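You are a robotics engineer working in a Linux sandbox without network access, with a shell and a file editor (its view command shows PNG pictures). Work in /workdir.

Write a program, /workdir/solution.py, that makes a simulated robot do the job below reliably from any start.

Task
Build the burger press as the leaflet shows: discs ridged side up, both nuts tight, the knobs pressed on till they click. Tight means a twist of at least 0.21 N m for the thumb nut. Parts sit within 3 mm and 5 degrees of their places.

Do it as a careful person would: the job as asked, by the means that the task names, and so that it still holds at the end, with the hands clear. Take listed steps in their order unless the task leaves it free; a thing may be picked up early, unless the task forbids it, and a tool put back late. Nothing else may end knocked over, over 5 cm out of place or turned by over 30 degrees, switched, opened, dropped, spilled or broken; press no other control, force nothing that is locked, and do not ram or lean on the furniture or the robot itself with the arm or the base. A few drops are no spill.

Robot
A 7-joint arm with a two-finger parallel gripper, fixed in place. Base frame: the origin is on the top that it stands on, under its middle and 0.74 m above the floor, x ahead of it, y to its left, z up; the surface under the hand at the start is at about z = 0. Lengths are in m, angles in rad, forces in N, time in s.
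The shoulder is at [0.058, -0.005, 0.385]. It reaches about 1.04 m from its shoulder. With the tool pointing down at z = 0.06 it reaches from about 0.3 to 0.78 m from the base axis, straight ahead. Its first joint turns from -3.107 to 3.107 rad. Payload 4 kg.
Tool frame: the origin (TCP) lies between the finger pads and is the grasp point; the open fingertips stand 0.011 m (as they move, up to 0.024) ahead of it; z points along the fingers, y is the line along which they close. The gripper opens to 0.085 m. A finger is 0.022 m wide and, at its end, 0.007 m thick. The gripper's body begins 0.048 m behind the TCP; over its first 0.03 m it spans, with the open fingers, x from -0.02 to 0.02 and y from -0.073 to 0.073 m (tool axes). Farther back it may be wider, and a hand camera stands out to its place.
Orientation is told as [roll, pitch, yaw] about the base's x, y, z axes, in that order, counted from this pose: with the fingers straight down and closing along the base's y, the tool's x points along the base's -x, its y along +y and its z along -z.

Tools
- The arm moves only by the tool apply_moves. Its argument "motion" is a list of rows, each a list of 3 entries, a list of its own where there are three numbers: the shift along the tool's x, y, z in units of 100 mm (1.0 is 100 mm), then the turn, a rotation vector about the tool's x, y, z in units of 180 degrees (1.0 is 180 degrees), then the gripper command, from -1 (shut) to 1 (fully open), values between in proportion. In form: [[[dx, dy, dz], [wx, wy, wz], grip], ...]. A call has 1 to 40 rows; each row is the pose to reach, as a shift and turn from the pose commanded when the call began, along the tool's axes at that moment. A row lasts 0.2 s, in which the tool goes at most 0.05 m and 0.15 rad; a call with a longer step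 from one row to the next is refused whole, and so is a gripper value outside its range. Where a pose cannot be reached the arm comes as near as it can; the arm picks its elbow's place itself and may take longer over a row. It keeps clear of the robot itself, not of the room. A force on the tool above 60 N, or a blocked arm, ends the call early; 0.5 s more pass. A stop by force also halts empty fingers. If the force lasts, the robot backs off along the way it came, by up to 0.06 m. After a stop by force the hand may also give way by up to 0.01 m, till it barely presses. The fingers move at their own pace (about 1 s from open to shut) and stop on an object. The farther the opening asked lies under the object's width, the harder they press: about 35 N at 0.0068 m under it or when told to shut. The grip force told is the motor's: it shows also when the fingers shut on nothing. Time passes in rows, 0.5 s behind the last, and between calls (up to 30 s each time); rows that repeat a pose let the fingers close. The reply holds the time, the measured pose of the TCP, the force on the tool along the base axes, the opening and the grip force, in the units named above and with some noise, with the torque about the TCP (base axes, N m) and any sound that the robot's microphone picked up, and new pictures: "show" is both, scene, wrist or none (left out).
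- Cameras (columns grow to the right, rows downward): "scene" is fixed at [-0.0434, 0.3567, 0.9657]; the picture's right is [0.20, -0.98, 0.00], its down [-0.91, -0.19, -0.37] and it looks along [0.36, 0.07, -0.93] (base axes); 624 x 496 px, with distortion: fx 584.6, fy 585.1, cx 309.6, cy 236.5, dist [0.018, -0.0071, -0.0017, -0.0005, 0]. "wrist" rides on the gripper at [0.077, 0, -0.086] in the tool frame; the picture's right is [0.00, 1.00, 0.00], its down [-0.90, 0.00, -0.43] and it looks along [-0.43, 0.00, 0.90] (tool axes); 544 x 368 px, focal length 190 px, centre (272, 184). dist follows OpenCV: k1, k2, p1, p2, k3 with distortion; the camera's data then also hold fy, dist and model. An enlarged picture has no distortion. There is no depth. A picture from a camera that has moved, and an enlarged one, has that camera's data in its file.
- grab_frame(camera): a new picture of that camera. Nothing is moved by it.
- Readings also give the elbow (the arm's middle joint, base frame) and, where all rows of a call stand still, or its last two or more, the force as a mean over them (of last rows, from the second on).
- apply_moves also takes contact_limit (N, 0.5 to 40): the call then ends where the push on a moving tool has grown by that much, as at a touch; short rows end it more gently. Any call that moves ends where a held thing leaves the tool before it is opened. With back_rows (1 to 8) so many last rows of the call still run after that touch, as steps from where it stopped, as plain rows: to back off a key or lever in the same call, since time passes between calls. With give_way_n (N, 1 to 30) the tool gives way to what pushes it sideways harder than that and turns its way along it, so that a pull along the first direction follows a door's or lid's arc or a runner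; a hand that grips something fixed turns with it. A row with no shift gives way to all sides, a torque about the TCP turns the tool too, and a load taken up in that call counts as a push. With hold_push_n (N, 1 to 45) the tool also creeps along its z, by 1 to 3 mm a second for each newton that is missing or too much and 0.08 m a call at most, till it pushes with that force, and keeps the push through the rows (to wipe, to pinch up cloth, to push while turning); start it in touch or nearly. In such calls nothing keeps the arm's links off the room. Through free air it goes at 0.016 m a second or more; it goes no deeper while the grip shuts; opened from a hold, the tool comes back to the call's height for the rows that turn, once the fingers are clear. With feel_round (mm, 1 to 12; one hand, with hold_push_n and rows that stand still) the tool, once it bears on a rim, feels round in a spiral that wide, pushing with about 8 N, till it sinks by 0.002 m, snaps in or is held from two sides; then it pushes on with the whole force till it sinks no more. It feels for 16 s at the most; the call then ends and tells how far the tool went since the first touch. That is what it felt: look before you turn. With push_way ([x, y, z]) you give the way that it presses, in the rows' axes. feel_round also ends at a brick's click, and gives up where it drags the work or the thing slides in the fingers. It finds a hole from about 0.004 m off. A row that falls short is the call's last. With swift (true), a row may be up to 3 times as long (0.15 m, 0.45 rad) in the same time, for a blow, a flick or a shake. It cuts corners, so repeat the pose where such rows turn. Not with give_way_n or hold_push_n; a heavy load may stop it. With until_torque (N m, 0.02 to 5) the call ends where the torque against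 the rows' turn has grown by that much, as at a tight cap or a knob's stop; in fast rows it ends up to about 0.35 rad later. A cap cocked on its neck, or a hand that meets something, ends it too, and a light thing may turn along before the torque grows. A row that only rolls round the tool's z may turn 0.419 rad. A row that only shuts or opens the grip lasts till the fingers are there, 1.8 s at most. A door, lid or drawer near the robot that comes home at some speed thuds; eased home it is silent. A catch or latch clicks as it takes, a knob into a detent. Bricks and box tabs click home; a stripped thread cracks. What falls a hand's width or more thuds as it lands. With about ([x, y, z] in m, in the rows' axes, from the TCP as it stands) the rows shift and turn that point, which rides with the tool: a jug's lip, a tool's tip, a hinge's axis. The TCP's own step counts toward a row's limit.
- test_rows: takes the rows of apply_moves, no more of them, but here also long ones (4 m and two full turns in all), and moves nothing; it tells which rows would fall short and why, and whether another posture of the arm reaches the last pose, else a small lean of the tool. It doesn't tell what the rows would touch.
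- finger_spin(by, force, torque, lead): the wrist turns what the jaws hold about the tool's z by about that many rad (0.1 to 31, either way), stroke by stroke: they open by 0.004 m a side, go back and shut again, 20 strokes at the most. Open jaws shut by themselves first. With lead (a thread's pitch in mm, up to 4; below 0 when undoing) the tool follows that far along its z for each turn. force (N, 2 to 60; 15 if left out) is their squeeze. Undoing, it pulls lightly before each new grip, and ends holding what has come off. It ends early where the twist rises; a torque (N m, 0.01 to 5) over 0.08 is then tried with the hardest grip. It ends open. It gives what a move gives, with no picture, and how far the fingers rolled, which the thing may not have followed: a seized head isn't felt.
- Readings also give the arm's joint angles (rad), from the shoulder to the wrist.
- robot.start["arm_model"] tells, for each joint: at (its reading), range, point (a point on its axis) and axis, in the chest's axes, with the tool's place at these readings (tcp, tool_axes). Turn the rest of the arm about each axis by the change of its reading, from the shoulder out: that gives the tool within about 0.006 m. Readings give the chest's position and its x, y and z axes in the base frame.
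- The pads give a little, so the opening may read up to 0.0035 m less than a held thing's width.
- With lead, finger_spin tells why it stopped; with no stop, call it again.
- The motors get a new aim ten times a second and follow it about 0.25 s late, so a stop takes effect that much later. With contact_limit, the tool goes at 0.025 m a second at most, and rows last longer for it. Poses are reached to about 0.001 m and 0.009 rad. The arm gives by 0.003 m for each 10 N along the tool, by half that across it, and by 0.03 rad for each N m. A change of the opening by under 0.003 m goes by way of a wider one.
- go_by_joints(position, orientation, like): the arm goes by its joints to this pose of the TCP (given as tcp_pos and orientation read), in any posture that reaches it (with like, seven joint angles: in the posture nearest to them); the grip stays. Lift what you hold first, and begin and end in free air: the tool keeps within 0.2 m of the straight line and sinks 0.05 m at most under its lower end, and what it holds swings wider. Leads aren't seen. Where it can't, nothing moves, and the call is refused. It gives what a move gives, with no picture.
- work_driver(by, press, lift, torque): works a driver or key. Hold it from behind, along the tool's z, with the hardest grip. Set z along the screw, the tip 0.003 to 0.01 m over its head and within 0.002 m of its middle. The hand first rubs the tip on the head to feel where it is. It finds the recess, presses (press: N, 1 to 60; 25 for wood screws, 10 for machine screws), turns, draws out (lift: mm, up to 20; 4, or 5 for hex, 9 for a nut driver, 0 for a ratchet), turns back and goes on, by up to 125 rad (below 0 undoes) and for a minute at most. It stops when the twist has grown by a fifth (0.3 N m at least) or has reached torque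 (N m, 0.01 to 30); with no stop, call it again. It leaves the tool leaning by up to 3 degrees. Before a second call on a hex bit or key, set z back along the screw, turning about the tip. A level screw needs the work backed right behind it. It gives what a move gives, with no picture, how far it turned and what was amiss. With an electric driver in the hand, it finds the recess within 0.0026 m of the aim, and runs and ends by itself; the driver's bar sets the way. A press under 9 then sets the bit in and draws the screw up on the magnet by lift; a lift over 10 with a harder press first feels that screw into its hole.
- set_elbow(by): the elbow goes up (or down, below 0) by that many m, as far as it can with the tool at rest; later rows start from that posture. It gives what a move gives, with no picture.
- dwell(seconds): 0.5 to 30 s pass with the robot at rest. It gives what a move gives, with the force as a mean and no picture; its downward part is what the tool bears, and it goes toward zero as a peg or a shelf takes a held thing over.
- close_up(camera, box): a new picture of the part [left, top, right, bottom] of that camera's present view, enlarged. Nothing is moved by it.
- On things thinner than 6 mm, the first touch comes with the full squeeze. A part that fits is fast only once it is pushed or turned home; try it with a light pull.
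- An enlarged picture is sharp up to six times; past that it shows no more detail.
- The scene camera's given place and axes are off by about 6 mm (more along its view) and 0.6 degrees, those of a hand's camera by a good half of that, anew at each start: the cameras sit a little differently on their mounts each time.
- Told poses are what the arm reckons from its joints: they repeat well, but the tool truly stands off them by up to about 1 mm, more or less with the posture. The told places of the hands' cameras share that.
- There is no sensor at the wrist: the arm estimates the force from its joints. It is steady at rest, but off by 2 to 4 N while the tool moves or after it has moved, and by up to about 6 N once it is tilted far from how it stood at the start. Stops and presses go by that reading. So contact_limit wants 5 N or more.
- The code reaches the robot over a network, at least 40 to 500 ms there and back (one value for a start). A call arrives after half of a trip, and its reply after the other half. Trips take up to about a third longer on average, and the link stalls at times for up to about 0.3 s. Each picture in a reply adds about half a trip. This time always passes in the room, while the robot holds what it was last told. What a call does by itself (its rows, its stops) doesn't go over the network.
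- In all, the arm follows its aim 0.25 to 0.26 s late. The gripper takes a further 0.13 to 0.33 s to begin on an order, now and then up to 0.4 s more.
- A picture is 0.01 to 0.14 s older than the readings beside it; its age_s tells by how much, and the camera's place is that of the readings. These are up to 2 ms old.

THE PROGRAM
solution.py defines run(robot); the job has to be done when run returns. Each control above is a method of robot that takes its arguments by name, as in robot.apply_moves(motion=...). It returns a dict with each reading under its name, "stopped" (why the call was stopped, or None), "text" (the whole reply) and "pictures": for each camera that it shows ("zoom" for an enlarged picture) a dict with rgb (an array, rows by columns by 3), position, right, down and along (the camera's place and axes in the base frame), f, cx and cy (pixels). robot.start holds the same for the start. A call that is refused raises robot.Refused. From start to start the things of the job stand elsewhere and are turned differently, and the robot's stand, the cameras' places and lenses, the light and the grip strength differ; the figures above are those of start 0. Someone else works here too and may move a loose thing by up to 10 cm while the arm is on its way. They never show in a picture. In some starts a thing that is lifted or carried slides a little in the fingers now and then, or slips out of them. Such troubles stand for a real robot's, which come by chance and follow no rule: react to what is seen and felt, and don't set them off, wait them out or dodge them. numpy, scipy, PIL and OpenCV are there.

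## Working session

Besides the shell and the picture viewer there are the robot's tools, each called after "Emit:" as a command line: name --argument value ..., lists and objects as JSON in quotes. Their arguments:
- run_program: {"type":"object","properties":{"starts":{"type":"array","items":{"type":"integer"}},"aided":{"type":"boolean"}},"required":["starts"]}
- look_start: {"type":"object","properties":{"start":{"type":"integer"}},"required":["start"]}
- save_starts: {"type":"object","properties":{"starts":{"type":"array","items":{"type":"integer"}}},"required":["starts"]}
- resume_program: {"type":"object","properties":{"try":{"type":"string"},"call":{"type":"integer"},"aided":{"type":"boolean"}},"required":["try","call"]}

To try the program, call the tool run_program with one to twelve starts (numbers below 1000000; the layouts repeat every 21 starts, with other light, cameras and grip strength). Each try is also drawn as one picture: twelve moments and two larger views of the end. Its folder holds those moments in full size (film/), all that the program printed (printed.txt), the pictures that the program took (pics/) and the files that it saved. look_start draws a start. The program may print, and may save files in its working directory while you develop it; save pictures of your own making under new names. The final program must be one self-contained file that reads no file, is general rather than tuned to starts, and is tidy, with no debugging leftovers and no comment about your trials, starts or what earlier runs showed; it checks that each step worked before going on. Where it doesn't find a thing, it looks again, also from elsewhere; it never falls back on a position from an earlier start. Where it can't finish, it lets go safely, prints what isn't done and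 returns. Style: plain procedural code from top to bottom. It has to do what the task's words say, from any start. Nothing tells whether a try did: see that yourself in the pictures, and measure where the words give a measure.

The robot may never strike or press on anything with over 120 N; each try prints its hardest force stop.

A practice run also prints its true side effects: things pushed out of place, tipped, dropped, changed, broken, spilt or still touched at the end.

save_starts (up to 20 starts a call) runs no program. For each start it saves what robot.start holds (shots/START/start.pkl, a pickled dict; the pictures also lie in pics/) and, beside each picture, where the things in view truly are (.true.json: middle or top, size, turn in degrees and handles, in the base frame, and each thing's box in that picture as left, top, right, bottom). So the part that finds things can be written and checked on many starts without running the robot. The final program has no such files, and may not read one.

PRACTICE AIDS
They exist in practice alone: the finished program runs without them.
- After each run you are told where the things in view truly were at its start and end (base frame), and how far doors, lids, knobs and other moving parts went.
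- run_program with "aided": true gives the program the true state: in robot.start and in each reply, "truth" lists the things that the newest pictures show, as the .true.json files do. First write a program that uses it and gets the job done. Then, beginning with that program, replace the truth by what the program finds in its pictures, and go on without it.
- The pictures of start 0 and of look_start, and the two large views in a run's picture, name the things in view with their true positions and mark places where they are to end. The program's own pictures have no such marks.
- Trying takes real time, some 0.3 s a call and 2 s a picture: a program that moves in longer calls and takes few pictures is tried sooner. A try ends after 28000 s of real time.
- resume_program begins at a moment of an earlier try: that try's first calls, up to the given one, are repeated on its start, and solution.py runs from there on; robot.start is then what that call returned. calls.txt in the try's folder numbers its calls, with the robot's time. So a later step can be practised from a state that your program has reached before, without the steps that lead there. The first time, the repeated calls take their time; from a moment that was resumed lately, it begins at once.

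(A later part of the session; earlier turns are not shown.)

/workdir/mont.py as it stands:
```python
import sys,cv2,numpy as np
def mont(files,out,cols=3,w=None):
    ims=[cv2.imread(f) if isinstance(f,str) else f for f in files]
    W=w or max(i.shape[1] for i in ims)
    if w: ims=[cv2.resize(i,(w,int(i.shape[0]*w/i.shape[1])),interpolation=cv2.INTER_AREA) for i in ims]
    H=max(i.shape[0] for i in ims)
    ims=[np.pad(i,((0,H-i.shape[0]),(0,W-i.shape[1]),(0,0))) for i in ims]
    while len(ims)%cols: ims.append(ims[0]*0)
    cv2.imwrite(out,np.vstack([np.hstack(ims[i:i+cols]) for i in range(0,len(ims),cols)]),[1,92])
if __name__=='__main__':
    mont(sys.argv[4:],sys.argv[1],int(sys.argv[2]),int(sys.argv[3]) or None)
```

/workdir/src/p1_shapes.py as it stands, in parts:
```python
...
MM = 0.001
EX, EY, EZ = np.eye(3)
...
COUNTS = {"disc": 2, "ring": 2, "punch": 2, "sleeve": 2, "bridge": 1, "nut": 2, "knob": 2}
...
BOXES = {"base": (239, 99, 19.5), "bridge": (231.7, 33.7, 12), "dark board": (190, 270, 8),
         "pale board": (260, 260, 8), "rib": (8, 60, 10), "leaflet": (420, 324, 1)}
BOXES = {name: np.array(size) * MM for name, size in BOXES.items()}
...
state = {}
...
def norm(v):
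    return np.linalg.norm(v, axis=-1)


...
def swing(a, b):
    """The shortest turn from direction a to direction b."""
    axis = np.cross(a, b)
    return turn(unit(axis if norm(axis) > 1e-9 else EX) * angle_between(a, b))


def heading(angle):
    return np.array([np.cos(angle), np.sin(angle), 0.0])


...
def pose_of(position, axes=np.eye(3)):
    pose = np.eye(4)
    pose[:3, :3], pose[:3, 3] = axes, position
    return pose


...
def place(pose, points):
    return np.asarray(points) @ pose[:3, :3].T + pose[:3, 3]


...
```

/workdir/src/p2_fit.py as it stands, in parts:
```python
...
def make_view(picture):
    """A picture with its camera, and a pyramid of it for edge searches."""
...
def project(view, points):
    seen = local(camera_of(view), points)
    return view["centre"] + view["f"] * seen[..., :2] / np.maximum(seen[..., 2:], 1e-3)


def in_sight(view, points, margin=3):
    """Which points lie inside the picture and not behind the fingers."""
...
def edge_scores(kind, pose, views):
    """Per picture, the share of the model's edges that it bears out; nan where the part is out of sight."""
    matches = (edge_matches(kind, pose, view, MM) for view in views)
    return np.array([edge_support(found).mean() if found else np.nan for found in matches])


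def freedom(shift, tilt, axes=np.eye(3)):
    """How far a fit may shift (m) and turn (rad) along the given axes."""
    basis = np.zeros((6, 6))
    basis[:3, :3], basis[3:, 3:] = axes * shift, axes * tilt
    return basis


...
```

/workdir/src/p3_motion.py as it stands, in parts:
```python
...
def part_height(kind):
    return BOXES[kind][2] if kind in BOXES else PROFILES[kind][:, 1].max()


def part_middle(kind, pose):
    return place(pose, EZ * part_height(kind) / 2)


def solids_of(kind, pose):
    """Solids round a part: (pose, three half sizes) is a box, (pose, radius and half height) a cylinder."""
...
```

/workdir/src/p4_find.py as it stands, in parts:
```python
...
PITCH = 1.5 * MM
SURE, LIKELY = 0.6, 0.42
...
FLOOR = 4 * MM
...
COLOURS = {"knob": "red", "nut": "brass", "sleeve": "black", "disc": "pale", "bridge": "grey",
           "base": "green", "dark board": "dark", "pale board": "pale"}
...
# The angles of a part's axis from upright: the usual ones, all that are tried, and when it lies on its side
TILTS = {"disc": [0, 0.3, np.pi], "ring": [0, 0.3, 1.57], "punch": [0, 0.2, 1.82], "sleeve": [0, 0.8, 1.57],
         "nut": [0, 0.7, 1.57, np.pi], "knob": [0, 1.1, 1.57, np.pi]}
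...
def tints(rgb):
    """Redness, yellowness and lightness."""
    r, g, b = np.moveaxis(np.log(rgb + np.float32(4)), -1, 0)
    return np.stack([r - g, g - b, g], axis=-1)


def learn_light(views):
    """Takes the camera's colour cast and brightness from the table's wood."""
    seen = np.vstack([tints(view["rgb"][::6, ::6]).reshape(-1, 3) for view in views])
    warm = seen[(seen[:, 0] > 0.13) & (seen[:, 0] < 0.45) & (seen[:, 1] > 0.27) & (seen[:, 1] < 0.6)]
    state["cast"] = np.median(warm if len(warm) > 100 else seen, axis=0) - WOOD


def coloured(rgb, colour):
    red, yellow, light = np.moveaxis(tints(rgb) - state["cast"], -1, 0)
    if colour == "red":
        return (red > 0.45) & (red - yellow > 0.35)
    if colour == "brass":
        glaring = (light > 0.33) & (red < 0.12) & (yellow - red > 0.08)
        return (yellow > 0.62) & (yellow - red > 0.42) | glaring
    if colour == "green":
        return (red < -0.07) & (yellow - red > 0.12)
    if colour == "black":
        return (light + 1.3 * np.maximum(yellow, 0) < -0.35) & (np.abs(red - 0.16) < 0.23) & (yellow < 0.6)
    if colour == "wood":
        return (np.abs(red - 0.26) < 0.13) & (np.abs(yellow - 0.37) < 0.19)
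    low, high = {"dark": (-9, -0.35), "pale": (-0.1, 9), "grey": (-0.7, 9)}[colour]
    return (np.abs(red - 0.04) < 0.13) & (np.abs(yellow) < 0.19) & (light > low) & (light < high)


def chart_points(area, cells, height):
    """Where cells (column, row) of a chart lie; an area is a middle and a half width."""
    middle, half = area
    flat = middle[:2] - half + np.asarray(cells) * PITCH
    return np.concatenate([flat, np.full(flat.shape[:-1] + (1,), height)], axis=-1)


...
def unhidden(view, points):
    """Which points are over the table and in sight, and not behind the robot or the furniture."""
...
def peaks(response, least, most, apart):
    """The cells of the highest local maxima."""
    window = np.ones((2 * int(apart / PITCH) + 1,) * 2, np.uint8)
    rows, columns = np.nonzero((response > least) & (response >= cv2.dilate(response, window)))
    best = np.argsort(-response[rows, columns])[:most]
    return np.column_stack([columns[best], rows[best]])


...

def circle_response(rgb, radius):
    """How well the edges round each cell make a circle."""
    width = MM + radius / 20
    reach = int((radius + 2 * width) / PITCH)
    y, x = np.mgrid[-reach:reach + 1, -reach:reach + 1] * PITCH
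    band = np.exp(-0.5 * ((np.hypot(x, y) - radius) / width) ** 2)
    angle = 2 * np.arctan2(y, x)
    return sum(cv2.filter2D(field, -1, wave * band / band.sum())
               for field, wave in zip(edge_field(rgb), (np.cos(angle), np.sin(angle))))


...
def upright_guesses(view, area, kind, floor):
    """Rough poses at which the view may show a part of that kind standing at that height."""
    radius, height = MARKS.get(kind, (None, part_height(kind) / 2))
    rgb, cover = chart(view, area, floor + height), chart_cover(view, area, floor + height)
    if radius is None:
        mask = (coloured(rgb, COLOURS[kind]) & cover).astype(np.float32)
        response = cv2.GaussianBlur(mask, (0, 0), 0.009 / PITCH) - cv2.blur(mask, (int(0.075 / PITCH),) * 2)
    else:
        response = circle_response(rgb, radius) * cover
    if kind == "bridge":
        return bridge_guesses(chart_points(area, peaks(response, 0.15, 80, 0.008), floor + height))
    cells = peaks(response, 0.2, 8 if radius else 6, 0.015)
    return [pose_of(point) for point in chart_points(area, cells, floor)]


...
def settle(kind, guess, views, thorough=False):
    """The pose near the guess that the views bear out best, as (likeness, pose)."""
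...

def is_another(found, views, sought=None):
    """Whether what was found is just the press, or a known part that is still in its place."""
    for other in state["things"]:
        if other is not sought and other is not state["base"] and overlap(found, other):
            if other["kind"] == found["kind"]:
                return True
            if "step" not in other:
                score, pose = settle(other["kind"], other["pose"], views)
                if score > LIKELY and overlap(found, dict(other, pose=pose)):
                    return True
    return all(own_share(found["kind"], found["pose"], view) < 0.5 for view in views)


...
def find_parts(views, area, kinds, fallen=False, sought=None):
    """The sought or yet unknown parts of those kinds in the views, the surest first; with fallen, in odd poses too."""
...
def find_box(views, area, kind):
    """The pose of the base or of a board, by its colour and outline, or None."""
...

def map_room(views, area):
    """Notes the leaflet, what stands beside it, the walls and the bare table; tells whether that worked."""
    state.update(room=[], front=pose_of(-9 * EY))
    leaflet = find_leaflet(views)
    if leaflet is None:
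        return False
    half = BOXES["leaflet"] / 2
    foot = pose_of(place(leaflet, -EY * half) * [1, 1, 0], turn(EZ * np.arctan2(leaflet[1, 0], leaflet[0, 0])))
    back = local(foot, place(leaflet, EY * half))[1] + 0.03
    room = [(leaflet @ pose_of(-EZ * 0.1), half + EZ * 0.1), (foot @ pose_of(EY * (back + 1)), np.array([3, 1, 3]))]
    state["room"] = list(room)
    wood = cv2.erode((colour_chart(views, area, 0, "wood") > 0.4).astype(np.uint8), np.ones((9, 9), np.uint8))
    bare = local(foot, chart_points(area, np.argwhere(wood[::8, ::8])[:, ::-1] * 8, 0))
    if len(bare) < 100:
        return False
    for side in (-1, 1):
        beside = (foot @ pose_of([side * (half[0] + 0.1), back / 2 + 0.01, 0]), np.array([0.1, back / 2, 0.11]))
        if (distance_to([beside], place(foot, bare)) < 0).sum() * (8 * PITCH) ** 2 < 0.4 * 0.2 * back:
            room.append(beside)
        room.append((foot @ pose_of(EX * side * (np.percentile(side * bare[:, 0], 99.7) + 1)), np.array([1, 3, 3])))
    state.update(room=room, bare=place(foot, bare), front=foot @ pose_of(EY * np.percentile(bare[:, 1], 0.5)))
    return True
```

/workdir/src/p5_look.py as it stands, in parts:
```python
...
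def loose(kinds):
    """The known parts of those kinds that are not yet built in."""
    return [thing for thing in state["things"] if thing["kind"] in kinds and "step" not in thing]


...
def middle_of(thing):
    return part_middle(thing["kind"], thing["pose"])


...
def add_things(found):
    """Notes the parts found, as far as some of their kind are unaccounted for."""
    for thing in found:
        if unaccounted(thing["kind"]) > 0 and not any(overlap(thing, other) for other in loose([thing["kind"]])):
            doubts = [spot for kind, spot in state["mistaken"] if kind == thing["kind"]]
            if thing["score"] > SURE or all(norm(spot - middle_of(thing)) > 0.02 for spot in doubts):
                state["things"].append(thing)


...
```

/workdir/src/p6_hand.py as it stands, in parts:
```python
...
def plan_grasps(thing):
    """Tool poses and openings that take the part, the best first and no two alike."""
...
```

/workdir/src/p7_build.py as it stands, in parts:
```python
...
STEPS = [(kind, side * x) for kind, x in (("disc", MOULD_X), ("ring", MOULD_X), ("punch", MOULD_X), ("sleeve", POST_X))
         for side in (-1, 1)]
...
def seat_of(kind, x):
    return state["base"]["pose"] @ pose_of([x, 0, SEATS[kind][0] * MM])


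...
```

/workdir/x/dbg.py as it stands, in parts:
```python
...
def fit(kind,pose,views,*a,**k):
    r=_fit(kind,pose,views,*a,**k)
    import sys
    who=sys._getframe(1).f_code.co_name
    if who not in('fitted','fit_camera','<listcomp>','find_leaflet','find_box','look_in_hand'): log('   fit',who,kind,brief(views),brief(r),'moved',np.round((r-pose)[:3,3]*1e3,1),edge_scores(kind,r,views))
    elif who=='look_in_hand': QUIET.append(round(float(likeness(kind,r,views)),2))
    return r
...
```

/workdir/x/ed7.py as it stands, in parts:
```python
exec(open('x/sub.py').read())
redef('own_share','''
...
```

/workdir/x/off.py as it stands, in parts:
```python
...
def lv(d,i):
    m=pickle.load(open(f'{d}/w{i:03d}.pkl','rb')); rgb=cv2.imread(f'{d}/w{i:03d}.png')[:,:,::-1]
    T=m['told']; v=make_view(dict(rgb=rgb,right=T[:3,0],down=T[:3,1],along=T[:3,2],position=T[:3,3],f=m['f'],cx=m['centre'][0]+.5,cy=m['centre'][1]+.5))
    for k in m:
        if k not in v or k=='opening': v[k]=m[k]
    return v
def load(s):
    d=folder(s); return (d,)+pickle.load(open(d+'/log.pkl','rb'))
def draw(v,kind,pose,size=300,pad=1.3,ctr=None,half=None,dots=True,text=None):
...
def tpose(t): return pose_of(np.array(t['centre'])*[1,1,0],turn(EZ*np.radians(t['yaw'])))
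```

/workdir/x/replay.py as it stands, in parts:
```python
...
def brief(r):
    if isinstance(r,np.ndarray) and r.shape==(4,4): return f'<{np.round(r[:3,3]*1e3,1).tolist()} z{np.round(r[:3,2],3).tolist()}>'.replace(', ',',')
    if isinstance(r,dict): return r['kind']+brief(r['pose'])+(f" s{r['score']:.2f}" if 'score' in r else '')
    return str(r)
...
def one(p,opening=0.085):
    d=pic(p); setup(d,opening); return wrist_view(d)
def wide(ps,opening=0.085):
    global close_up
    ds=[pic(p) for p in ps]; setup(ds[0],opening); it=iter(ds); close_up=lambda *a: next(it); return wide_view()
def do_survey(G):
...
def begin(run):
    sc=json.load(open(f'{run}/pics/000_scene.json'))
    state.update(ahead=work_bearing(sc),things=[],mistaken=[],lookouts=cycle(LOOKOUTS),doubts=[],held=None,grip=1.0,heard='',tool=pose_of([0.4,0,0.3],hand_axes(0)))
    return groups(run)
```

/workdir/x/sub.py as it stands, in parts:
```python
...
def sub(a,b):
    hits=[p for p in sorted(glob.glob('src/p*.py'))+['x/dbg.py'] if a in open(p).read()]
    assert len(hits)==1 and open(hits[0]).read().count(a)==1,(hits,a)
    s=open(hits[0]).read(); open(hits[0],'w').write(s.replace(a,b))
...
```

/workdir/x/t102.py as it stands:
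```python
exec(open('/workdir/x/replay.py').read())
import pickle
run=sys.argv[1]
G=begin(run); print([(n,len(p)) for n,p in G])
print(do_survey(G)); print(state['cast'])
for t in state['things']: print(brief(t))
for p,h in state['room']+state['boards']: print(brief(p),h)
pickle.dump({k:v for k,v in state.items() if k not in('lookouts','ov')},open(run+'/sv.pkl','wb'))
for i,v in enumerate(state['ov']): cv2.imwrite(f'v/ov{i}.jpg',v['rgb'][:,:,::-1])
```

```bash
cd /workdir && cat x/sub.py | head -30; python3 - <<'E'
exec(open('x/sub.py').read())
sub('''"pale board": (260, 260, 8), "rib": (8, 60, 10), "leaflet": (420, 324, 1)}''','''"pale board": (260, 260, 8), "rib": (8, 60, 10), "leaflet": (420, 324, 1), "stand": (64, 125, 92),
         "stand plate": (140, 200, 8)}''')
sub('''    low, high = {"dark": (-9, -0.35), "pale": (-0.1, 9), "grey": (-0.7, 9)}[colour]
    return (np.abs(red - 0.04) < 0.13) & (np.abs(yellow) < 0.19) & (light > low) & (light < high)
''','''    low, high = {"dark": (-9, -0.35), "pale": (-0.1, 9), "grey": (-0.7, 9)}[colour]
    burnt_out = (rgb.max(-1) > 245) & (rgb.min(-1) > 205)
    return ((np.abs(red - 0.04) < 0.13) & (np.abs(yellow) < 0.19) | burnt_out) & (light > low) & (light < high)
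''')
sub('''def map_room(views, area):''','''def stand_in(space, views):
    """The solids of the pump stand in that space, or all of the space if the views don't show it clearly."""
    found = []
    for x, y in product(np.arange(-5, 6) * 0.02, np.arange(-2, 4) * 0.02):
        guess = space[0] @ pose_of([x, y, part_height("stand plate")])
        showing = [view for view in views if unhidden(view, part_middle("stand", guess)[None])[0]]
        pose = fit("stand", guess, showing, freedom([0.006, 0.006, 0], [0, 0, 0.04]), 0.014, tries=12)
        found.append((likeness("stand", pose, showing) * (len(showing) > 1), pose))
    score, pose = max(found, key=lambda result: result[0])
    if score < LIKELY:
        return [space]
    solids = solids_of("stand", pose) + solids_of("stand plate", pose @ pose_of([0, -0.03, -pose[2, 3]]))
    return [(middle, half + 3 * MM) for middle, half in solids]


def map_room(views, area):''')
sub('''            room.append(beside)
''','''            room += stand_in(beside, views)
''')
sub('''all(norm(spot - middle_of(thing)) > 0.02 for spot in doubts)''','''all(norm(spot - middle_of(thing)) > 0.03 for spot in doubts)''')
E
cat > x/sets.py <<'E'
exec(open('/workdir/x/off.py').read())
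exec(open('/workdir/x/replay.py').read())
def sets(pattern):
    for d in sorted(glob.glob(pattern)):
        f=sorted(glob.glob(d+'/state_*.pkl'),key=lambda p:int(re.findall(r'state_(\d+)',p)[0]))
        if f and os.path.exists(d+'/w003.png'):
            state.update(pickle.load(open(f[0],'rb'))); V=[lv(d,i) for i in range(4)]
            if V[3]['rgb'].shape[1]>1000: yield d,V
E
cat > x/t_stand4.py <<'E'
exec(open('x/sets.py').read())
_l=likeness; SC=[]
def likeness(k,p,v):
    r=_l(k,p,v)
    if k=='stand': SC.append((r,len(v),p))
    return r
for d,V in sets(sys.argv[1]):
    SC.clear(); t0=time.time(); ok=map_room(V,state['area'])
    T=None
    for f in glob.glob(d+'/w*.pkl'):
        for t in pickle.load(open(f,'rb')).get('truth') or []:
            if t['name']=='pump stand': T=t
        if T: break
    if not T: print(d,'no truth',len(state['room'])); continue
    c=place(tpose(T),[0,.03,.008])
    near=[(round(s,2),n) for s,n,p in SC if norm(p[:3,3]-c)<.005]; far=[(round(s,2),n) for s,n,p in SC if norm(p[:3,3]-c)>.008]
    print(d[5:],int(d.split('start')[1])%21,len(SC),'near',*max(near,default=[0]),'far',*max(far,default=[0]),'n',len(state['room']),'err',(state['room'][2][0][:2,3]-c[:2])*1e3,round(time.time()-t0,1),flush=True)
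E
export OMP_NUM_THREADS=1 OPENBLAS_NUM_THREADS=1; (python3 x/t_stand4.py 'runs/028*' > v/a.txt 2>&1 &); python3 x/t_stand4.py 'runs/030*'; sleep 10; cat v/a.txt
```

```text
import glob,re
def sub(a,b):
    hits=[p for p in sorted(glob.glob('src/p*.py'))+['x/dbg.py'] if a in open(p).read()]
    assert len(hits)==1 and open(hits[0]).read().count(a)==1,(hits,a)
    s=open(hits[0]).read(); open(hits[0],'w').write(s.replace(a,b))
def redef(name,text):
    for p in sorted(glob.glob('src/p*.py')):
        s=open(p).read(); m=re.search(r'^def '+name+r'\(.*?(?=^\S|\Z)',s,re.S|re.M) and re.search(r'^def '+name+r'\(.*?\n(?=\n\n|\Z)',s,re.S|re.M)
        if m: open(p,'w').write(s[:m.start()]+text.strip('\n')+'\n'+s[m.end():]); return
    raise KeyError(name)
030_start83 20 66 near 0.59 3 far 0.39 3 n 6 err [-0.037  1.365] 2.8
030_start84 0 66 near 0.53 1 far 0.41 1 n 5 err [-36.54    3.597] 1.9
030_start85 1 66 near 0.57 3 far 0.41 1 n 6 err [-0.403 -1.976] 2.6
030_start86 2 66 near 0.54 3 far 0.61 1 n 6 err [-0.86  -1.728] 2.5
030_start87 3 66 near 0.67 1 far 0.41 1 n 5 err [-39.699  19.627] 2.5
030_start88 4 66 near 0.53 3 far 0.52 1 n 6 err [ 1.525 -1.47 ] 2.5
030_start89 5 66 near 0.53 3 far 0.39 1 n 6 err [-1.267  0.462] 2.6
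030_start90 6 66 near 0.53 3 far 0.55 1 n 6 err [ 2.589 -1.929] 2.4
030_start91 7 66 near 0.49 3 far 0.4 1 n 6 err [-0.497 -2.334] 2.5
030_start92 8 66 near 0.52 1 far 0.36 1 n 5 err [-13.964  35.68 ] 1.9
028_start72 9 66 near 0.5 3 far 0.56 1 n 6 err [-0.832 -2.651] 2.8
028_start73 10 66 near 0.27 1 far 0.41 1 n 5 err [-15.174  32.086] 1.7
028_start74 11 66 near 0.55 1 far 0.39 1 n 5 err [-17.721  28.998] 2.4
028_start75 12 66 near 0.51 3 far 0.41 1 n 6 err [ 1.879 -0.404] 2.5
028_start76 13 66 near 0.58 1 far 0.39 1 n 5 err [-13.46   36.484] 2.1
028_start77 14 66 near 0.6 3 far 0.4 1 n 6 err [ 2.2   -2.079] 2.4
028_start78 15 66 near 0.56 3 far 0.4 3 n 6 err [ 2.358 -2.405] 2.6
028_start79 16 66 near 0.54 2 far 0.3 2 n 6 err [-1.073  0.239] 2.2
028_start80 17 66 near 0.49 3 far 0.29 3 n 6 err [1.087 0.879] 2.8
028_start81 18 66 near 0.62 1 far 0.4 1 n 5 err [-13.746  35.61 ] 2.0
028_start82 19 66 near 0.54 1 far 0.39 1 n 5 err [-13.857  34.009] 1.9
```

```bash
cd /workdir && cat > x/t104b.py <<'E'
exec(open('/workdir/x/replay.py').read())
import pickle
run='runs/033_start104'
G=begin(run); do_survey(G)
base=state['base']; base['pose']=base['pose']
T=state['things']
state['things']=[t for t in T if t['kind'] not in('disc','ring')]
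for k,x in STEPS[:3]: state['things'].append(dict(kind=k,pose=seat_of(k,x),step=(k,x))); print(brief(state['things'][-1]))
state['lean']=0.0
pickle.dump({k:v for k,v in state.items() if k not in('lookouts','ov')},open(run+'/sv2.pkl','wb'))
for n,p in G:
    if len(p)==6 and 200<n<400:
        f=find_parts([wide(p)],state['area'],['ring'],True); print(n,[brief(t) for t in f[:2]],flush=True)
D=dict(G); V=[one(D[954][-1]),one(D[959][-1]),one(D[964][0])]
s,q=settle('ring',pose_of([.397,.286,.03],swing(EZ,heading(np.pi/4)))@pose_of(-EZ*.018),V,True); print(s,brief(q))
th=dict(kind='ring',pose=q); state['things'].append(th)
for g,o in plan_grasps(th): print(brief(g),g[:3,1].round(2),round(o,3))
E
cat > x/t_light.py <<'E'
exec(open('x/sets.py').read())
gain=np.array(eval(sys.argv[2]))
for d,V in sets(sys.argv[1]):
    old=state['things'][1:]; W=[]
    for v in V:
        T=v['told']; w=make_view(dict(rgb=np.clip(v['rgb']*np.exp(gain@np.array([[1,0,0],[0,0,-1],[1,1,1]])-state['cast']@np.array([[1,0,0],[0,0,-1],[1,1,1]])),0,255),right=T[:3,0],down=T[:3,1],along=T[:3,2],position=T[:3,3],f=v['f'],cx=v['centre'][0]+.5,cy=v['centre'][1]+.5)); w['opening']=v['opening']; W.append(w)
    nb=len(state['boards']); learn_light(W); area=state['area']; ok=map_room(W,area)
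    b=[find_box(W,area,k) for k in('base','dark board','pale board')]
    ref=[state['base']['pose'],state['boards'][0][0],state['boards'][1][0]]
    state['things']=[state['base']]
    for _ in range(2): add_things(find_parts(W,area,filter(unaccounted,COUNTS)))
    new=state['things'][1:]
    same=lambda a,c:a['kind']==c['kind'] and norm(middle_of(a)-middle_of(c))<.015
    print(d[5:],state['cast'],ok,[None if p is None else int(norm(p[:2,3]-r[:2,3])*1e3) for p,r in zip(b,ref)],len(old),'lost',[brief(t) for t in old if not any(same(t,u) for u in new)],'extra',[brief(t) for t in new if not any(same(t,u) for u in old)],flush=True)
E
export OMP_NUM_THREADS=1 OPENBLAS_NUM_THREADS=1; (python3 x/t_light.py 'runs/028*' '[0.14,0.16,5.22]' > v/a.txt 2>&1 &); python3 x/t104b.py;  python3 x/t102.py runs/033_start102 | grep -E "^(disc|nut|punch)"; python3 x/t_light.py 'runs/030_start8[3-7]' '[-0.07,0.0,5.22]'; cat v/a.txt
```

```text
cal 0.23585369034975656
disc<[406.9,-59.2,20.0] z[0.0,0.0,1.0]>
disc<[348.8,-1.4,20.0] z[0.0,0.0,1.0]>
ring<[406.9,-59.2,20.0] z[0.0,0.0,1.0]>
216 ['ring<[474.0,-52.2,49.4] z[-0.705,-0.706,0.065]> s0.51', 'ring<[345.7,358.6,2.5] z[-0.076,0.049,0.996]> s0.32']
250 ['ring<[453.3,-135.1,67.6] z[-0.705,0.695,0.141]> s0.54']
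286 ['ring<[384.8,271.9,31.6] z[0.671,0.741,0.015]> s0.54', 'ring<[564.2,-69.1,33.7] z[0.705,-0.706,0.064]> s0.50']
320 ['ring<[445.4,-76.0,54.8] z[0.288,0.286,0.914]> s0.36', 'ring<[442.8,-107.9,70.5] z[0.558,-0.827,0.067]> s0.35']
328 ['ring<[384.5,271.3,31.2] z[0.677,0.736,0.008]> s0.54', 'ring<[218.2,454.6,31.2] z[-0.977,-0.21,0.046]> s0.39']
336 []
344 []
352 ['ring<[386.0,272.5,31.1] z[0.675,0.738,0.002]> s0.58']
360 []
395 ['ring<[473.9,-52.1,49.5] z[-0.702,-0.709,0.067]> s0.54', 'ring<[345.8,359.7,1.3] z[-0.076,0.041,0.996]> s0.33']
0.6638205644835476 <[384.5,273.1,29.6] z[0.676,0.737,0.002]>
<[389.7,275.9,37.0] z[0.289,0.609,-0.739]> [ 0.71 -0.65 -0.26] 0.073
<[389.2,276.9,33.0] z[0.491,0.726,-0.482]> [ 0.71 -0.65 -0.26] 0.073
<[389.2,278.3,38.2] z[0.339,0.369,-0.865]> [-0.74  0.68  0.  ] 0.073
<[385.9,274.7,33.4] z[0.232,0.253,-0.939]> [-0.74  0.68  0.  ] 0.073
<[389.7,275.9,37.0] z[0.289,0.609,-0.739]> [-0.71  0.65  0.26] 0.073
<[393.9,274.5,39.9] z[0.402,0.808,-0.432]> [ 0.64 -0.58 -0.5 ] 0.073
<[390.0,269.5,40.8] z[0.153,0.733,-0.662]> [ 0.64 -0.58 -0.5 ] 0.073
<[389.2,278.3,38.2] z[0.339,0.369,-0.865]> [ 0.74 -0.68 -0.  ] 0.073
<[386.3,271.1,39.6] z[0.053,0.417,-0.907]> [-0.71  0.65  0.26] 0.073
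<[383.4,277.5,43.7] z[0.411,0.089,-0.907]> [-0.71  0.65 -0.26] 0.073
<[387.8,276.7,37.6] z[0.232,0.253,-0.939]> [ 0.74 -0.68 -0.  ] 0.073
<[387.8,268.7,39.0] z[0.282,0.782,-0.556]> [-0.64  0.58  0.5 ] 0.065
nut<[394.6,-134.4,0.7] z[0.029,-0.052,0.998]> s0.80
punch<[725.5,150.4,8.6] z[0.001,0.001,1.0]> s0.76
nut<[180.7,-98.5,6.8] z[0.031,-0.011,0.999]> s0.72
punch<[541.8,28.7,0.2] z[-0.001,-0.0,1.0]> s0.72
disc<[586.6,286.1,8.7] z[-0.019,-0.034,0.999]> s0.57
disc<[616.5,104.7,8.8] z[-0.056,-0.009,0.998]> s0.56
030_start83 [-0.058  0.026  5.176] True [0, 0, 0] 13 lost [] extra []
030_start84 [-0.059  0.019  5.165] True [0, 0, 0] 13 lost [] extra []
030_start85 [-0.055  0.024  5.165] True [0, 0, 0] 13 lost ['base<[448.6,-35.5,0.0] z[0.0,0.0,1.0]>'] extra ['disc<[440.1,136.3,0.1] z[0.02,-0.033,0.999]> s0.63']
030_start86 [-0.055  0.025  5.193] True [0, 0, 0] 13 lost ['base<[390.5,-32.8,0.0] z[0.0,0.0,1.0]>'] extra ['disc<[240.6,-50.6,0.6] z[0.065,0.011,0.998]> s0.63']
030_start87 [-0.049  0.034  5.147] True [0, 0, 0] 13 lost ['base<[284.5,220.8,0.0] z[0.0,0.0,1.0]>'] extra ['disc<[134.4,269.1,-0.3] z[0.171,0.056,0.984]> s0.61']
028_start72 [0.108 0.162 5.198] True [0, 0, 0] 13 lost [] extra []
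028_start73 [0.096 0.155 5.193] True [0, 0, 0] 13 lost [] extra []
028_start74 [0.115 0.165 5.153] True [0, 0, 0] 13 lost ['nut<[235.2,-256.5,7.2] z[0.067,-0.031,0.997]> s0.64'] extra []
028_start75 [0.1   0.167 5.209] True [0, 0, 0] 13 lost [] extra []
028_start76 [0.096 0.161 5.176] True [0, 0, 0] 13 lost [] extra []
028_start77 [0.096 0.163 5.204] True [0, 0, 0] 13 lost [] extra []
028_start78 [0.106 0.164 5.193] True [0, 0, 0] 13 lost ['punch<[226.4,392.9,10.2] z[0.292,-0.1,0.951]> s0.50'] extra ['punch<[74.6,504.1,9.0] z[0.154,-0.145,0.977]> s0.37']
```

```bash
cd /workdir && tail -4 v/a.txt; cat > x/t_light2.py <<'E'
exec(open('x/sets.py').read())
gain=np.array([0.14,0.16,5.22]); ims=[]
for pat,kind,c in (('runs/028_start74','nut',[.2352,-.2565,.008]),('runs/028_start78','punch',[.2264,.3929,.004])):
  for d,V in sets(pat):
    W=[]
    for v in V:
        T=v['told']; w=make_view(dict(rgb=np.clip(v['rgb']*np.exp((gain-state['cast'])@np.array([[1,0,0],[0,0,-1],[1,1,1]])),0,255),right=T[:3,0],down=T[:3,1],along=T[:3,2],position=T[:3,3],f=v['f'],cx=v['centre'][0]+.5,cy=v['centre'][1]+.5)); w['opening']=v['opening']; W.append(w)
    learn_light(W)
    p=min(loose([kind]),key=lambda t:norm(t['pose'][:3,3]-c))['pose']
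    for v in W:
        ims.append(draw(v,kind,p,300,2,dots=False))
        u=project(v,place(p,[.01,0,.018])).round().astype(int)
        g=upright_guesses(v,state['area'],kind,FLOOR)
        print(kind,edge_scores(kind,p,[v]),round(likeness(kind,p,[v]),2),v['rgb'][u[1],u[0]] if in_sight(v,p[:3,3]) else None,np.round([norm(x[:3,3]-c) for x in g],2))
cv2.imwrite('v/m.jpg',np.vstack([np.hstack(ims[i:i+4]) for i in range(0,len(ims),4)]))
E
export OMP_NUM_THREADS=1 OPENBLAS_NUM_THREADS=1; python3 x/t_light2.py
```

```text
028_start75 [0.1   0.167 5.209] True [0, 0, 0] 13 lost [] extra []
028_start76 [0.096 0.161 5.176] True [0, 0, 0] 13 lost [] extra []
028_start77 [0.096 0.163 5.204] True [0, 0, 0] 13 lost [] extra []
028_start78 [0.106 0.164 5.193] True [0, 0, 0] 13 lost ['punch<[226.4,392.9,10.2] z[0.292,-0.1,0.951]> s0.50'] extra ['punch<[74.6,504.1,9.0] z[0.154,-0.145,0.977]> s0.37']
nut [nan] 0.0 None [0.18 0.92 0.88 0.73 0.65 0.72]
nut [0.723] 0.72 [177 114  25] [0.37 0.09 0.56 0.18 0.15 0.64]
nut [0.752] 0.75 [224 147  40] [0.11 0.09 0.51 0.05 0.63 0.15]
nut [0.817] 0.36 [255 255 255] [0.18 0.1  0.11 0.06 0.17 0.38]
punch [0.452] 0.45 [191 164 137] [0.17 0.09 0.23 0.   0.56 0.55 0.37 0.39]
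punch [0.468] 0.47 [131 111  94] [0.18 0.09 0.35 0.29 0.22 0.   0.36 0.55]
punch [0.509] 0.51 [187 161 135] [0.35 0.29 0.18 0.09 0.22 0.   0.36 0.28]
punch [0.542] 0.54 [187 162 132] [0.29 0.35 0.09 0.22 0.54 0.   0.2  0.56]
```

View /workdir/v/m.jpg

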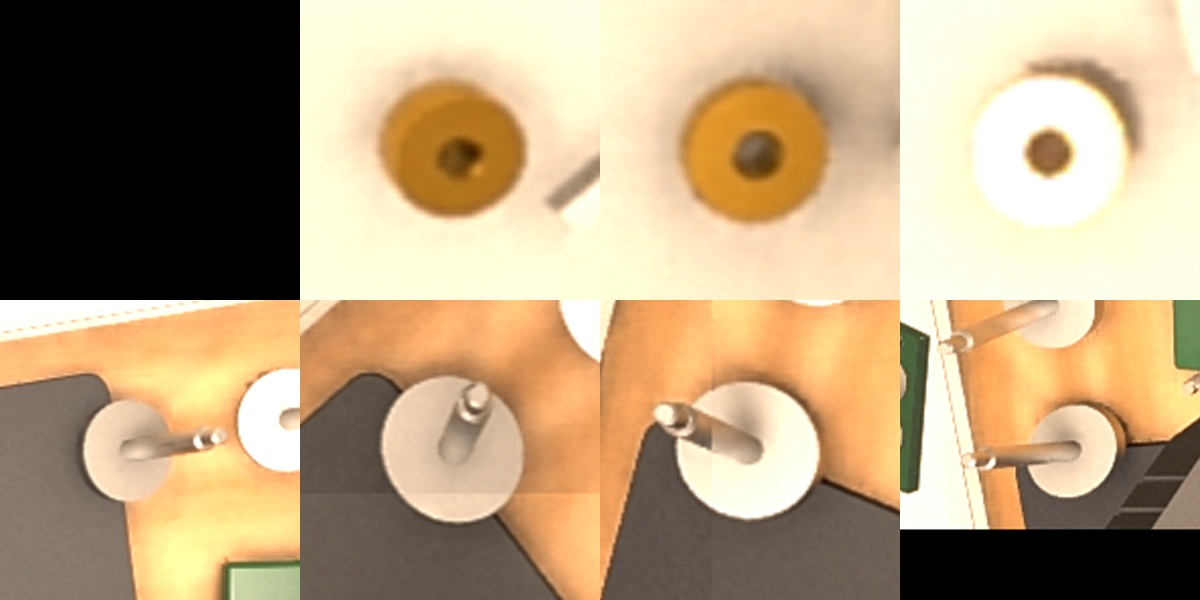

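```bash
cd /workdir && pkill -f t_light; python3 - <<'E'
exec(open('x/sub.py').read())
sub('''def coloured(rgb, colour):
    red, yellow, light = np.moveaxis(tints(rgb) - state["cast"], -1, 0)
''','''def coloured(rgb, colour, glare=True):
    """Which pixels have that colour; with glare, also those that too much light has washed out."""
    red, yellow, light = np.moveaxis(tints(rgb) - state["cast"], -1, 0)
    burnt_out = glare & (rgb[..., 1] > 240)
''')
sub('''        glaring = (light > 0.33) & (red < 0.12) & (yellow - red > 0.08)
        return (yellow > 0.62) & (yellow - red > 0.42) | glaring
''','''        gleaming = glare & (light > 0.33) & (red < 0.12) & (yellow - red > 0.08)
        return (yellow > 0.62) & (yellow - red > 0.42) | gleaming | burnt_out
''')
sub('''    burnt_out = (rgb.max(-1) > 245) & (rgb.min(-1) > 205)
''','')
sub('''        mask = (coloured(rgb, COLOURS[kind]) & cover).astype(np.float32)
        response = cv2.GaussianBlur(mask, (0, 0), 0.009 / PITCH) - cv2.blur(mask, (int(0.075 / PITCH),) * 2)
''','''        response = np.maximum(*(blob_response(coloured(rgb, COLOURS[kind], glare) & cover) for glare in (False, True)))
''')
sub('''def circle_response(rgb, radius):''','''def blob_response(mask):
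    """How much each cell is the middle of a small patch that stands alone."""
    mask = mask.astype(np.float32)
    return cv2.GaussianBlur(mask, (0, 0), 0.009 / PITCH) - cv2.blur(mask, (int(0.075 / PITCH),) * 2)


def circle_response(rgb, radius):''')
sub('''    cells = peaks(response, 0.2, 8 if radius else 6, 0.015)
    return [pose_of(point) for point in chart_points(area, cells, floor)]
''','''    return [pose_of(point) for point in chart_points(area, peaks(response, 0.2, 8, 0.015), floor)]
''')
sub('"punch": [0, 0.2, 1.82]','"punch": [0, 0.2, 0.35, 1.82]')
E
python3 x/lint.py; sed -i "s/old=state\['things'\]\[1:\]/old=[t for t in state['things'] if t['kind']!='base']/" x/t_light.py
export OMP_NUM_THREADS=1 OPENBLAS_NUM_THREADS=1; (python3 x/t_light.py 'runs/028*' '[0.14,0.16,5.22]' > v/a.txt 2>&1 &); timeout 560 python3 x/t_light.py 'runs/030*' '[0.14,0.05,5.25]'; cat v/a.txt
```

```text
unused ['run']
run undefined {'refusal'}
long []
030_start83 [0.101 0.063 5.22 ] True [0, 0, 0] 13 lost [] extra []
030_start84 [0.107 0.062 5.209] True [0, 0, 0] 13 lost [] extra []
030_start85 [0.101 0.061 5.215] True [0, 0, 0] 13 lost ['disc<[303.1,-250.0,67.7] z[-0.452,-0.766,-0.457]>'] extra ['disc<[440.2,136.2,0.1] z[0.018,-0.035,0.999]> s0.63']
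030_start86 [0.096 0.065 5.231] True [0, 0, 0] 13 lost ['disc<[352.0,-285.9,68.6] z[-0.446,-0.767,-0.46]>'] extra ['disc<[240.6,-50.6,0.7] z[0.068,0.011,0.998]> s0.63']
030_start87 [0.134 0.076 5.176] True [0, 0, 0] 13 lost ['disc<[45.9,316.4,69.2] z[-0.769,0.445,-0.459]>', 'nut<[180.2,-220.9,21.9] z[0.234,-0.971,0.04]> s0.53'] extra ['disc<[134.4,269.1,-0.3] z[0.172,0.052,0.984]> s0.60']
030_start88 [0.101 0.071 5.226] True [0, 0, 0] 13 lost [] extra []
030_start89 [0.106 0.074 5.209] True [0, 0, 0] 13 lost ['disc<[531.6,50.6,67.1] z[-0.769,-0.445,-0.458]>'] extra ['disc<[283.5,383.8,-0.1] z[-0.018,-0.041,0.999]> s0.59']
030_start90 [0.106 0.068 5.209] True [0, 0, 0] 13 lost ['disc<[615.6,75.6,70.0] z[0.004,-0.888,-0.46]>', 'punch<[220.3,378.1,0.3] z[0.002,-0.009,1.0]> s0.67'] extra ['disc<[211.9,142.5,2.9] z[0.094,-0.013,0.995]> s0.60', 'punch<[24.2,506.2,6.1] z[0.139,-0.125,0.982]> s0.37']
030_start91 [0.104 0.068 5.22 ] True [0, 0, 0] 13 lost ['disc<[272.0,-234.9,42.3] z[0.89,0.001,-0.456]>'] extra ['disc<[283.1,-111.5,1.0] z[0.06,0.018,0.998]> s0.60']
030_start92 [0.085 0.053 5.242] True [0, 0, 0] 13 lost [] extra []
028_start72 [0.108 0.162 5.198] True [0, 0, 0] 13 lost [] extra []
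028_start73 [0.096 0.155 5.193] True [0, 0, 0] 13 lost [] extra []
028_start74 [0.115 0.165 5.153] True [0, 0, 0] 13 lost [] extra []
028_start75 [0.1   0.167 5.209] True [0, 0, 0] 13 lost [] extra []
028_start76 [0.096 0.161 5.176] True [0, 0, 0] 13 lost [] extra []
028_start77 [0.096 0.163 5.204] True [0, 0, 0] 13 lost [] extra []
028_start78 [0.106 0.164 5.193] True [0, 0, 0] 13 lost [] extra []
028_start79 [0.09  0.155 5.198] True [0, 0, 0] 13 lost [] extra []
028_start80 [0.099 0.159 5.209] True [0, 0, 0] 13 lost [] extra []
028_start81 [0.096 0.162 5.198] True [0, 0, 0] 12 lost [] extra []
```

```bash
cd /workdir && cat > x/t_dp.py <<'E'
exec(open('x/sets.py').read())
gain=np.array([0.14,0.05,5.25])
for d,V in sets(sys.argv[1]):
    out=[]
    for br in (0,1):
        W=V
        if br:
            W=[]
            for v in V:
                T=v['told']; w=make_view(dict(rgb=np.clip(v['rgb']*np.exp((gain-state['cast'])@np.array([[1,0,0],[0,0,-1],[1,1,1]])),0,255),right=T[:3,0],down=T[:3,1],along=T[:3,2],position=T[:3,3],f=v['f'],cx=v['centre'][0]+.5,cy=v['centre'][1]+.5)); w['opening']=v['opening']; W.append(w)
            learn_light(W)
        for t in loose(['disc'])+loose(['punch']):
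            if 'score' not in t: continue
            sh=[v for v in W if unhidden(v,middle_of(t)[None])[0]]
            s,p=settle('disc',t['pose'],sh)
            out.append(f"{t['kind'][0]} {s:.2f}/{settle('punch',t['pose'],sh)[0]:.2f}")
        out.append('|')
    print(d[5:],*out,flush=True)
if len(sys.argv)>2:
    run='runs/033_start102'; G=dict(begin(run)); state.update(pickle.load(open(run+'/sv.pkl','rb')))
    for n in (143,147,151):
        v=one(G[n][0]); p=pose_of([.5418,.0287,0]); print(n,settle('disc',p,[v],True)[0],settle('punch',p,[v],True)[0])
    for n in (130,133,138):
        v=one(G[n][0]); p=pose_of([.616,.105,.008]); print(n,settle('disc',p,[v],True)[0],settle('punch',p,[v],True)[0])
E
export OMP_NUM_THREADS=1 OPENBLAS_NUM_THREADS=1; (python3 x/t_dp.py 'runs/028*' > v/a.txt 2>&1 &); python3 x/t_dp.py 'runs/030*' 1; sleep 5; cat v/a.txt
```

```text
030_start83 d 0.58/0.42 d 0.57/0.40 p 0.55/0.72 p 0.57/0.70 | d 0.58/0.45 d 0.57/0.41 p 0.51/0.70 p 0.56/0.69 |
030_start84 d 0.68/0.45 d 0.64/0.45 p 0.59/0.73 p 0.61/0.73 | d 0.67/0.46 d 0.63/0.47 p 0.58/0.70 p 0.60/0.71 |
030_start85 d 0.64/0.43 p 0.57/0.72 p 0.51/0.70 | d 0.62/0.45 p 0.50/0.63 p 0.53/0.68 |
030_start86 d 0.62/0.45 p 0.58/0.73 p 0.57/0.72 | d 0.61/0.47 p 0.52/0.61 p 0.55/0.64 |
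030_start87 d 0.52/0.36 p 0.54/0.72 p 0.53/0.69 | d 0.51/0.36 p 0.55/0.72 p 0.52/0.68 |
030_start88 d 0.66/0.43 d 0.61/0.46 p 0.59/0.79 p 0.61/0.78 | d 0.65/0.47 d 0.60/0.46 p 0.59/0.79 p 0.61/0.75 |
030_start89 d 0.60/0.45 p 0.57/0.75 p 0.58/0.73 | d 0.57/0.43 p 0.52/0.70 p 0.54/0.66 |
030_start90 d 0.59/0.42 p 0.57/0.68 p 0.53/0.64 | d 0.58/0.46 p 0.43/0.49 p 0.51/0.60 |
030_start91 d 0.60/0.43 p 0.60/0.75 p 0.57/0.75 | d 0.60/0.47 p 0.59/0.71 p 0.53/0.68 |
030_start92 d 0.60/0.42 d 0.50/0.32 p 0.52/0.72 p 0.57/0.72 | d 0.60/0.43 d 0.48/0.32 p 0.52/0.70 p 0.56/0.71 |
143 0.5105600136005158 0.8557701900812791
147 0.6005937396527086 0.9122912987318775
151 0.6285921394689419 0.8202945525125028
130 0.8631805987485571 0.4922382937899233
133 0.7959133305100129 0.6936267271551503
138 0.8173040257865197 0.549576405102274
028_start72 d 0.62/0.46 d 0.61/0.38 p 0.55/0.68 p 0.36/0.52 | d 0.62/0.49 d 0.61/0.43 p 0.52/0.66 p 0.38/0.53 |
028_start73 d 0.65/0.45 d 0.60/0.51 p 0.57/0.72 p 0.51/0.67 | d 0.64/0.46 d 0.55/0.51 p 0.53/0.67 p 0.52/0.66 |
028_start74 d 0.65/0.45 d 0.58/0.40 p 0.56/0.70 p 0.53/0.69 | d 0.62/0.46 d 0.56/0.40 p 0.53/0.66 p 0.53/0.67 |
028_start75 d 0.62/0.45 d 0.57/0.40 p 0.54/0.68 p 0.54/0.64 | d 0.58/0.47 d 0.55/0.39 p 0.49/0.63 p 0.47/0.55 |
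028_start76 d 0.59/0.50 d 0.58/0.42 p 0.58/0.78 p 0.54/0.71 | d 0.59/0.52 d 0.57/0.43 p 0.57/0.76 p 0.54/0.68 |
028_start77 d 0.67/0.43 d 0.64/0.45 p 0.61/0.78 p 0.61/0.76 | d 0.67/0.43 d 0.65/0.49 p 0.60/0.78 p 0.60/0.76 |
028_start78 d 0.62/0.46 d 0.61/0.41 p 0.58/0.74 p 0.55/0.68 | d 0.62/0.49 d 0.61/0.45 p 0.57/0.73 p 0.55/0.67 |
028_start79 d 0.64/0.45 d 0.61/0.43 p 0.60/0.80 p 0.58/0.74 | d 0.63/0.47 d 0.62/0.46 p 0.60/0.80 p 0.57/0.74 |
028_start80 d 0.66/0.43 d 0.59/0.44 p 0.59/0.75 p 0.56/0.74 | d 0.66/0.43 d 0.58/0.47 p 0.58/0.74 p 0.54/0.70 |
```

```bash
cd /workdir && python3 - <<'E'
s=open('x/t_dp.py').read()
s=s.replace("""f"{t['kind'][0]} {s:.2f}/{settle('punch',t['pose'],sh)[0]:.2f}\"""","""f"{t['kind'][0]} {likeness('stem',settle('punch',p,sh)[1],sh):.2f}/"+','.join(f"{100*likeness('stem',settle('punch',p,[v])[1],[v]):.0f}" for v in sh)""")
s=s.replace("settle('punch',p,[v],True)[0])","likeness('stem',settle('punch',p,[v])[1],[v]))").replace("for br in (0,1)","for br in (0,)")
open('x/t_dp2.py','w').write(s)
E
export OMP_NUM_THREADS=1 OPENBLAS_NUM_THREADS=1; (python3 x/t_dp2.py 'runs/028*' > v/a.txt 2>&1 &); python3 x/t_dp2.py 'runs/030*' 1; sleep 15; cat v/a.txt
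```

```text
030_start83 d 0.06/8,1,9,8 d 0.06/9,4,7,9 p 0.61/58,59,64 p 0.56/63,52,64 |
030_start84 d 0.05/3,2,8,7 d 0.04/3,5,2,9 p 0.61/65,58 p 0.61/65,58 |
030_start85 d 0.06/3,9,7 p 0.10/13,18,1 p 0.63/69,63,62 |
030_start86 d 0.10/12,47,13,7 p 0.13/26,18,1 p 0.64/45,60,63 |
030_start87 d 0.01/1,3,0 p 0.16/22,19,10,11 p 0.56/68,61,59,67 |
030_start88 d 0.09/5,6,14,7 d 0.07/8,9,9 p 0.08/18,22,6,2 p 0.14/21,5 |
030_start89 d 0.08/4,10,4 p 0.14/1,20,47 p 0.57/59,19,55 |
030_start90 d 0.05/3,6,6 p 0.13/13,12,5 p 0.57/30,54,61 |
030_start91 d 0.09/10,11,9 p 0.50/67,38 p 0.08/3,17,32 |
030_start92 d 0.03/8,2,4,3 d 0.03/7,3,2 p 0.68/68,82,60,66 p 0.64/58,73,68 |
143 0.5105600136005158 0.7748310030835085
147 0.6005937396527086 0.8248390166069365
151 0.6285921394689419 0.5086999644415988
130 0.8631805987485571 0.050397484844790376
133 0.7959133305100129 0.04963327008925269
138 0.8173040257865197 0.04981069605858005
028_start72 d 0.09/46,9,12 d 0.07/5,5,9 p 0.55/57,71,63 p 0.42/64,60,52 |
028_start73 d 0.06/8,4,8,7 d 0.07/7,13,5,3 p 0.10/4,12,15,8 p 0.57/56,61,57 |
028_start74 d 0.05/6,5,3 d 0.01/2,2,0 p 0.61/63,62,57,59 p 0.58/58,58,61 |
028_start75 d 0.06/5,6,8,5 d 0.06/8,5,4 p 0.12/14,18,1 p 0.59/44,58,63 |
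028_start76 d 0.03/0,2,2,4 d 0.09/14,8,11,6 p 0.67/70,65,82,60 p 0.07/6,3,25,4 |
028_start77 d 0.07/7,9,5 d 0.09/9,11,8,4 p 0.65/59,69,63 p 0.60/64,68,60 |
028_start78 d 0.06/10,5,9 d 0.07/9,4,15 p 0.61/61,59,64,63 p 0.60/52,62,68,61 |
028_start79 d 0.08/8,8,10,7 d 0.08/10,9,5 p 0.03/4,6,1,2 p 0.62/63,55,61,61 |
028_start80 d 0.07/5,8,11 d 0.10/6,6,12,8 p 0.11/5,17,19,3 p 0.60/63,56,67 |
028_start81 d 0.08/10,8,7,4 d 0.09/5,11,11,6 p 0.62/67,69,64,67 p 0.62/57,76,60,69 |
028_start82 d 0.05/2,8,32,7 d 0.06/2,4,6,5 p 0.60/62,58 |
028_start82 d 0.70/0.47 d 0.63/0.41 p 0.32/0.72 | d 0.63/0.46 d 0.61/0.40 p 0.33/0.73 |
```

```bash
cd /workdir && python3 - <<'E'
exec(open('x/sub.py').read())
sub('''def is_another(found, views, sought=None):
    """Whether what was found is just the press, or a known part that is still in its place."""
''','''def is_punch_foot(disc, views):
    """Whether a stem stands on what looks like a disc."""
    guess = pose_of(part_middle("disc", disc) - EZ * part_height("disc") / 2)
    return likeness("stem", settle("punch", guess, views)[1], views) > 0.5


def is_another(found, views, sought=None):
    """Whether what was found is just the press, a punch's foot, or a known part that is still in its place."""
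    if found["kind"] == "disc" and is_punch_foot(found["pose"], views):
        return True
''')
sub('''    for _ in range(2):
        add_things(find_parts(views, area, filter(unaccounted, COUNTS)))
''','''    for least in (LIKELY, 0):
        add_things(thing for thing in find_parts(views, area, filter(unaccounted, COUNTS)) if thing["score"] > least)
''')
s=open('x/t_dp2.py').read()
s=s.replace("s,p=settle('disc',t['pose'],sh)","s,p=settle('disc',t['pose'],sh); p=pose_of(part_middle('disc',p)-EZ*.006)")
open('x/t_dp2.py','w').write(s)
E
python3 x/lint.py
export OMP_NUM_THREADS=1 OPENBLAS_NUM_THREADS=1; (python3 x/t_dp2.py 'runs/030*' > v/a.txt 2>&1 &);  python3 x/t_light.py 'runs/030_start90' '[0.14,0.05,5.25]'; python3 x/t_light.py 'runs/028_start7[2-6]' '[0.0,0.16,4.45]'; cat v/a.txt
```

```text
unused ['run']
run undefined {'refusal'}
long []
030_start90 [0.106 0.068 5.209] True [0, 0, 0] 13 lost ['disc<[615.6,75.6,70.0] z[0.004,-0.888,-0.46]>', 'punch<[220.3,378.1,0.3] z[0.002,-0.009,1.0]> s0.67'] extra ['disc<[211.9,142.5,2.9] z[0.094,-0.013,0.995]> s0.60', 'punch<[24.2,506.2,6.1] z[0.139,-0.125,0.982]> s0.37']
028_start72 [-0.     0.147  4.454] True [0, 0, 0] 13 lost [] extra []
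028_start73 [-0.003  0.142  4.466] True [0, 0, 0] 13 lost [] extra []
028_start74 [-0.003  0.146  4.466] True [0, 0, 0] 13 lost [] extra []
028_start75 [0.002 0.155 4.454] True [0, 0, 0] 13 lost [] extra []
028_start76 [-0.001  0.146  4.466] True [0, 0, 0] 13 lost [] extra []
030_start83 d 0.06/8,1,9,7 d 0.06/9,4,7,10 p 0.61/59,59,64 p 0.56/63,51,63 |
030_start84 d 0.05/3,2,8,6 d 0.04/3,6,2,9 p 0.61/64,58 p 0.61/65,58 |
030_start85 d 0.05/3,9,8 p 0.64/57,70,63 p 0.63/68,64,58 |
030_start86 d 0.10/12,47,13,8 p 0.59/55,62,64 p 0.64/66,60,64 |
030_start87 d 0.02/1,3,0 p 0.62/69,59,64,62 p 0.56/72,61,59,68 |
030_start88 d 0.09/5,6,14,7 d 0.07/6,11,9 p 0.66/59,65,69,72 p 0.69/67,66 |
030_start89 d 0.07/4,12,4 p 0.62/69,69,60 p 0.57/63,58,55 |
030_start90 d 0.05/3,5,6 p 0.51/54,48,54 p 0.58/54,58,61 |
030_start91 d 0.10/12,11,8 p 0.66/68,64 p 0.61/68,66,62 |
030_start92 d 0.03/8,2,4,4 d 0.04/7,3,1 p 0.68/67,81,59,66 p 0.64/58,69,68 |
```

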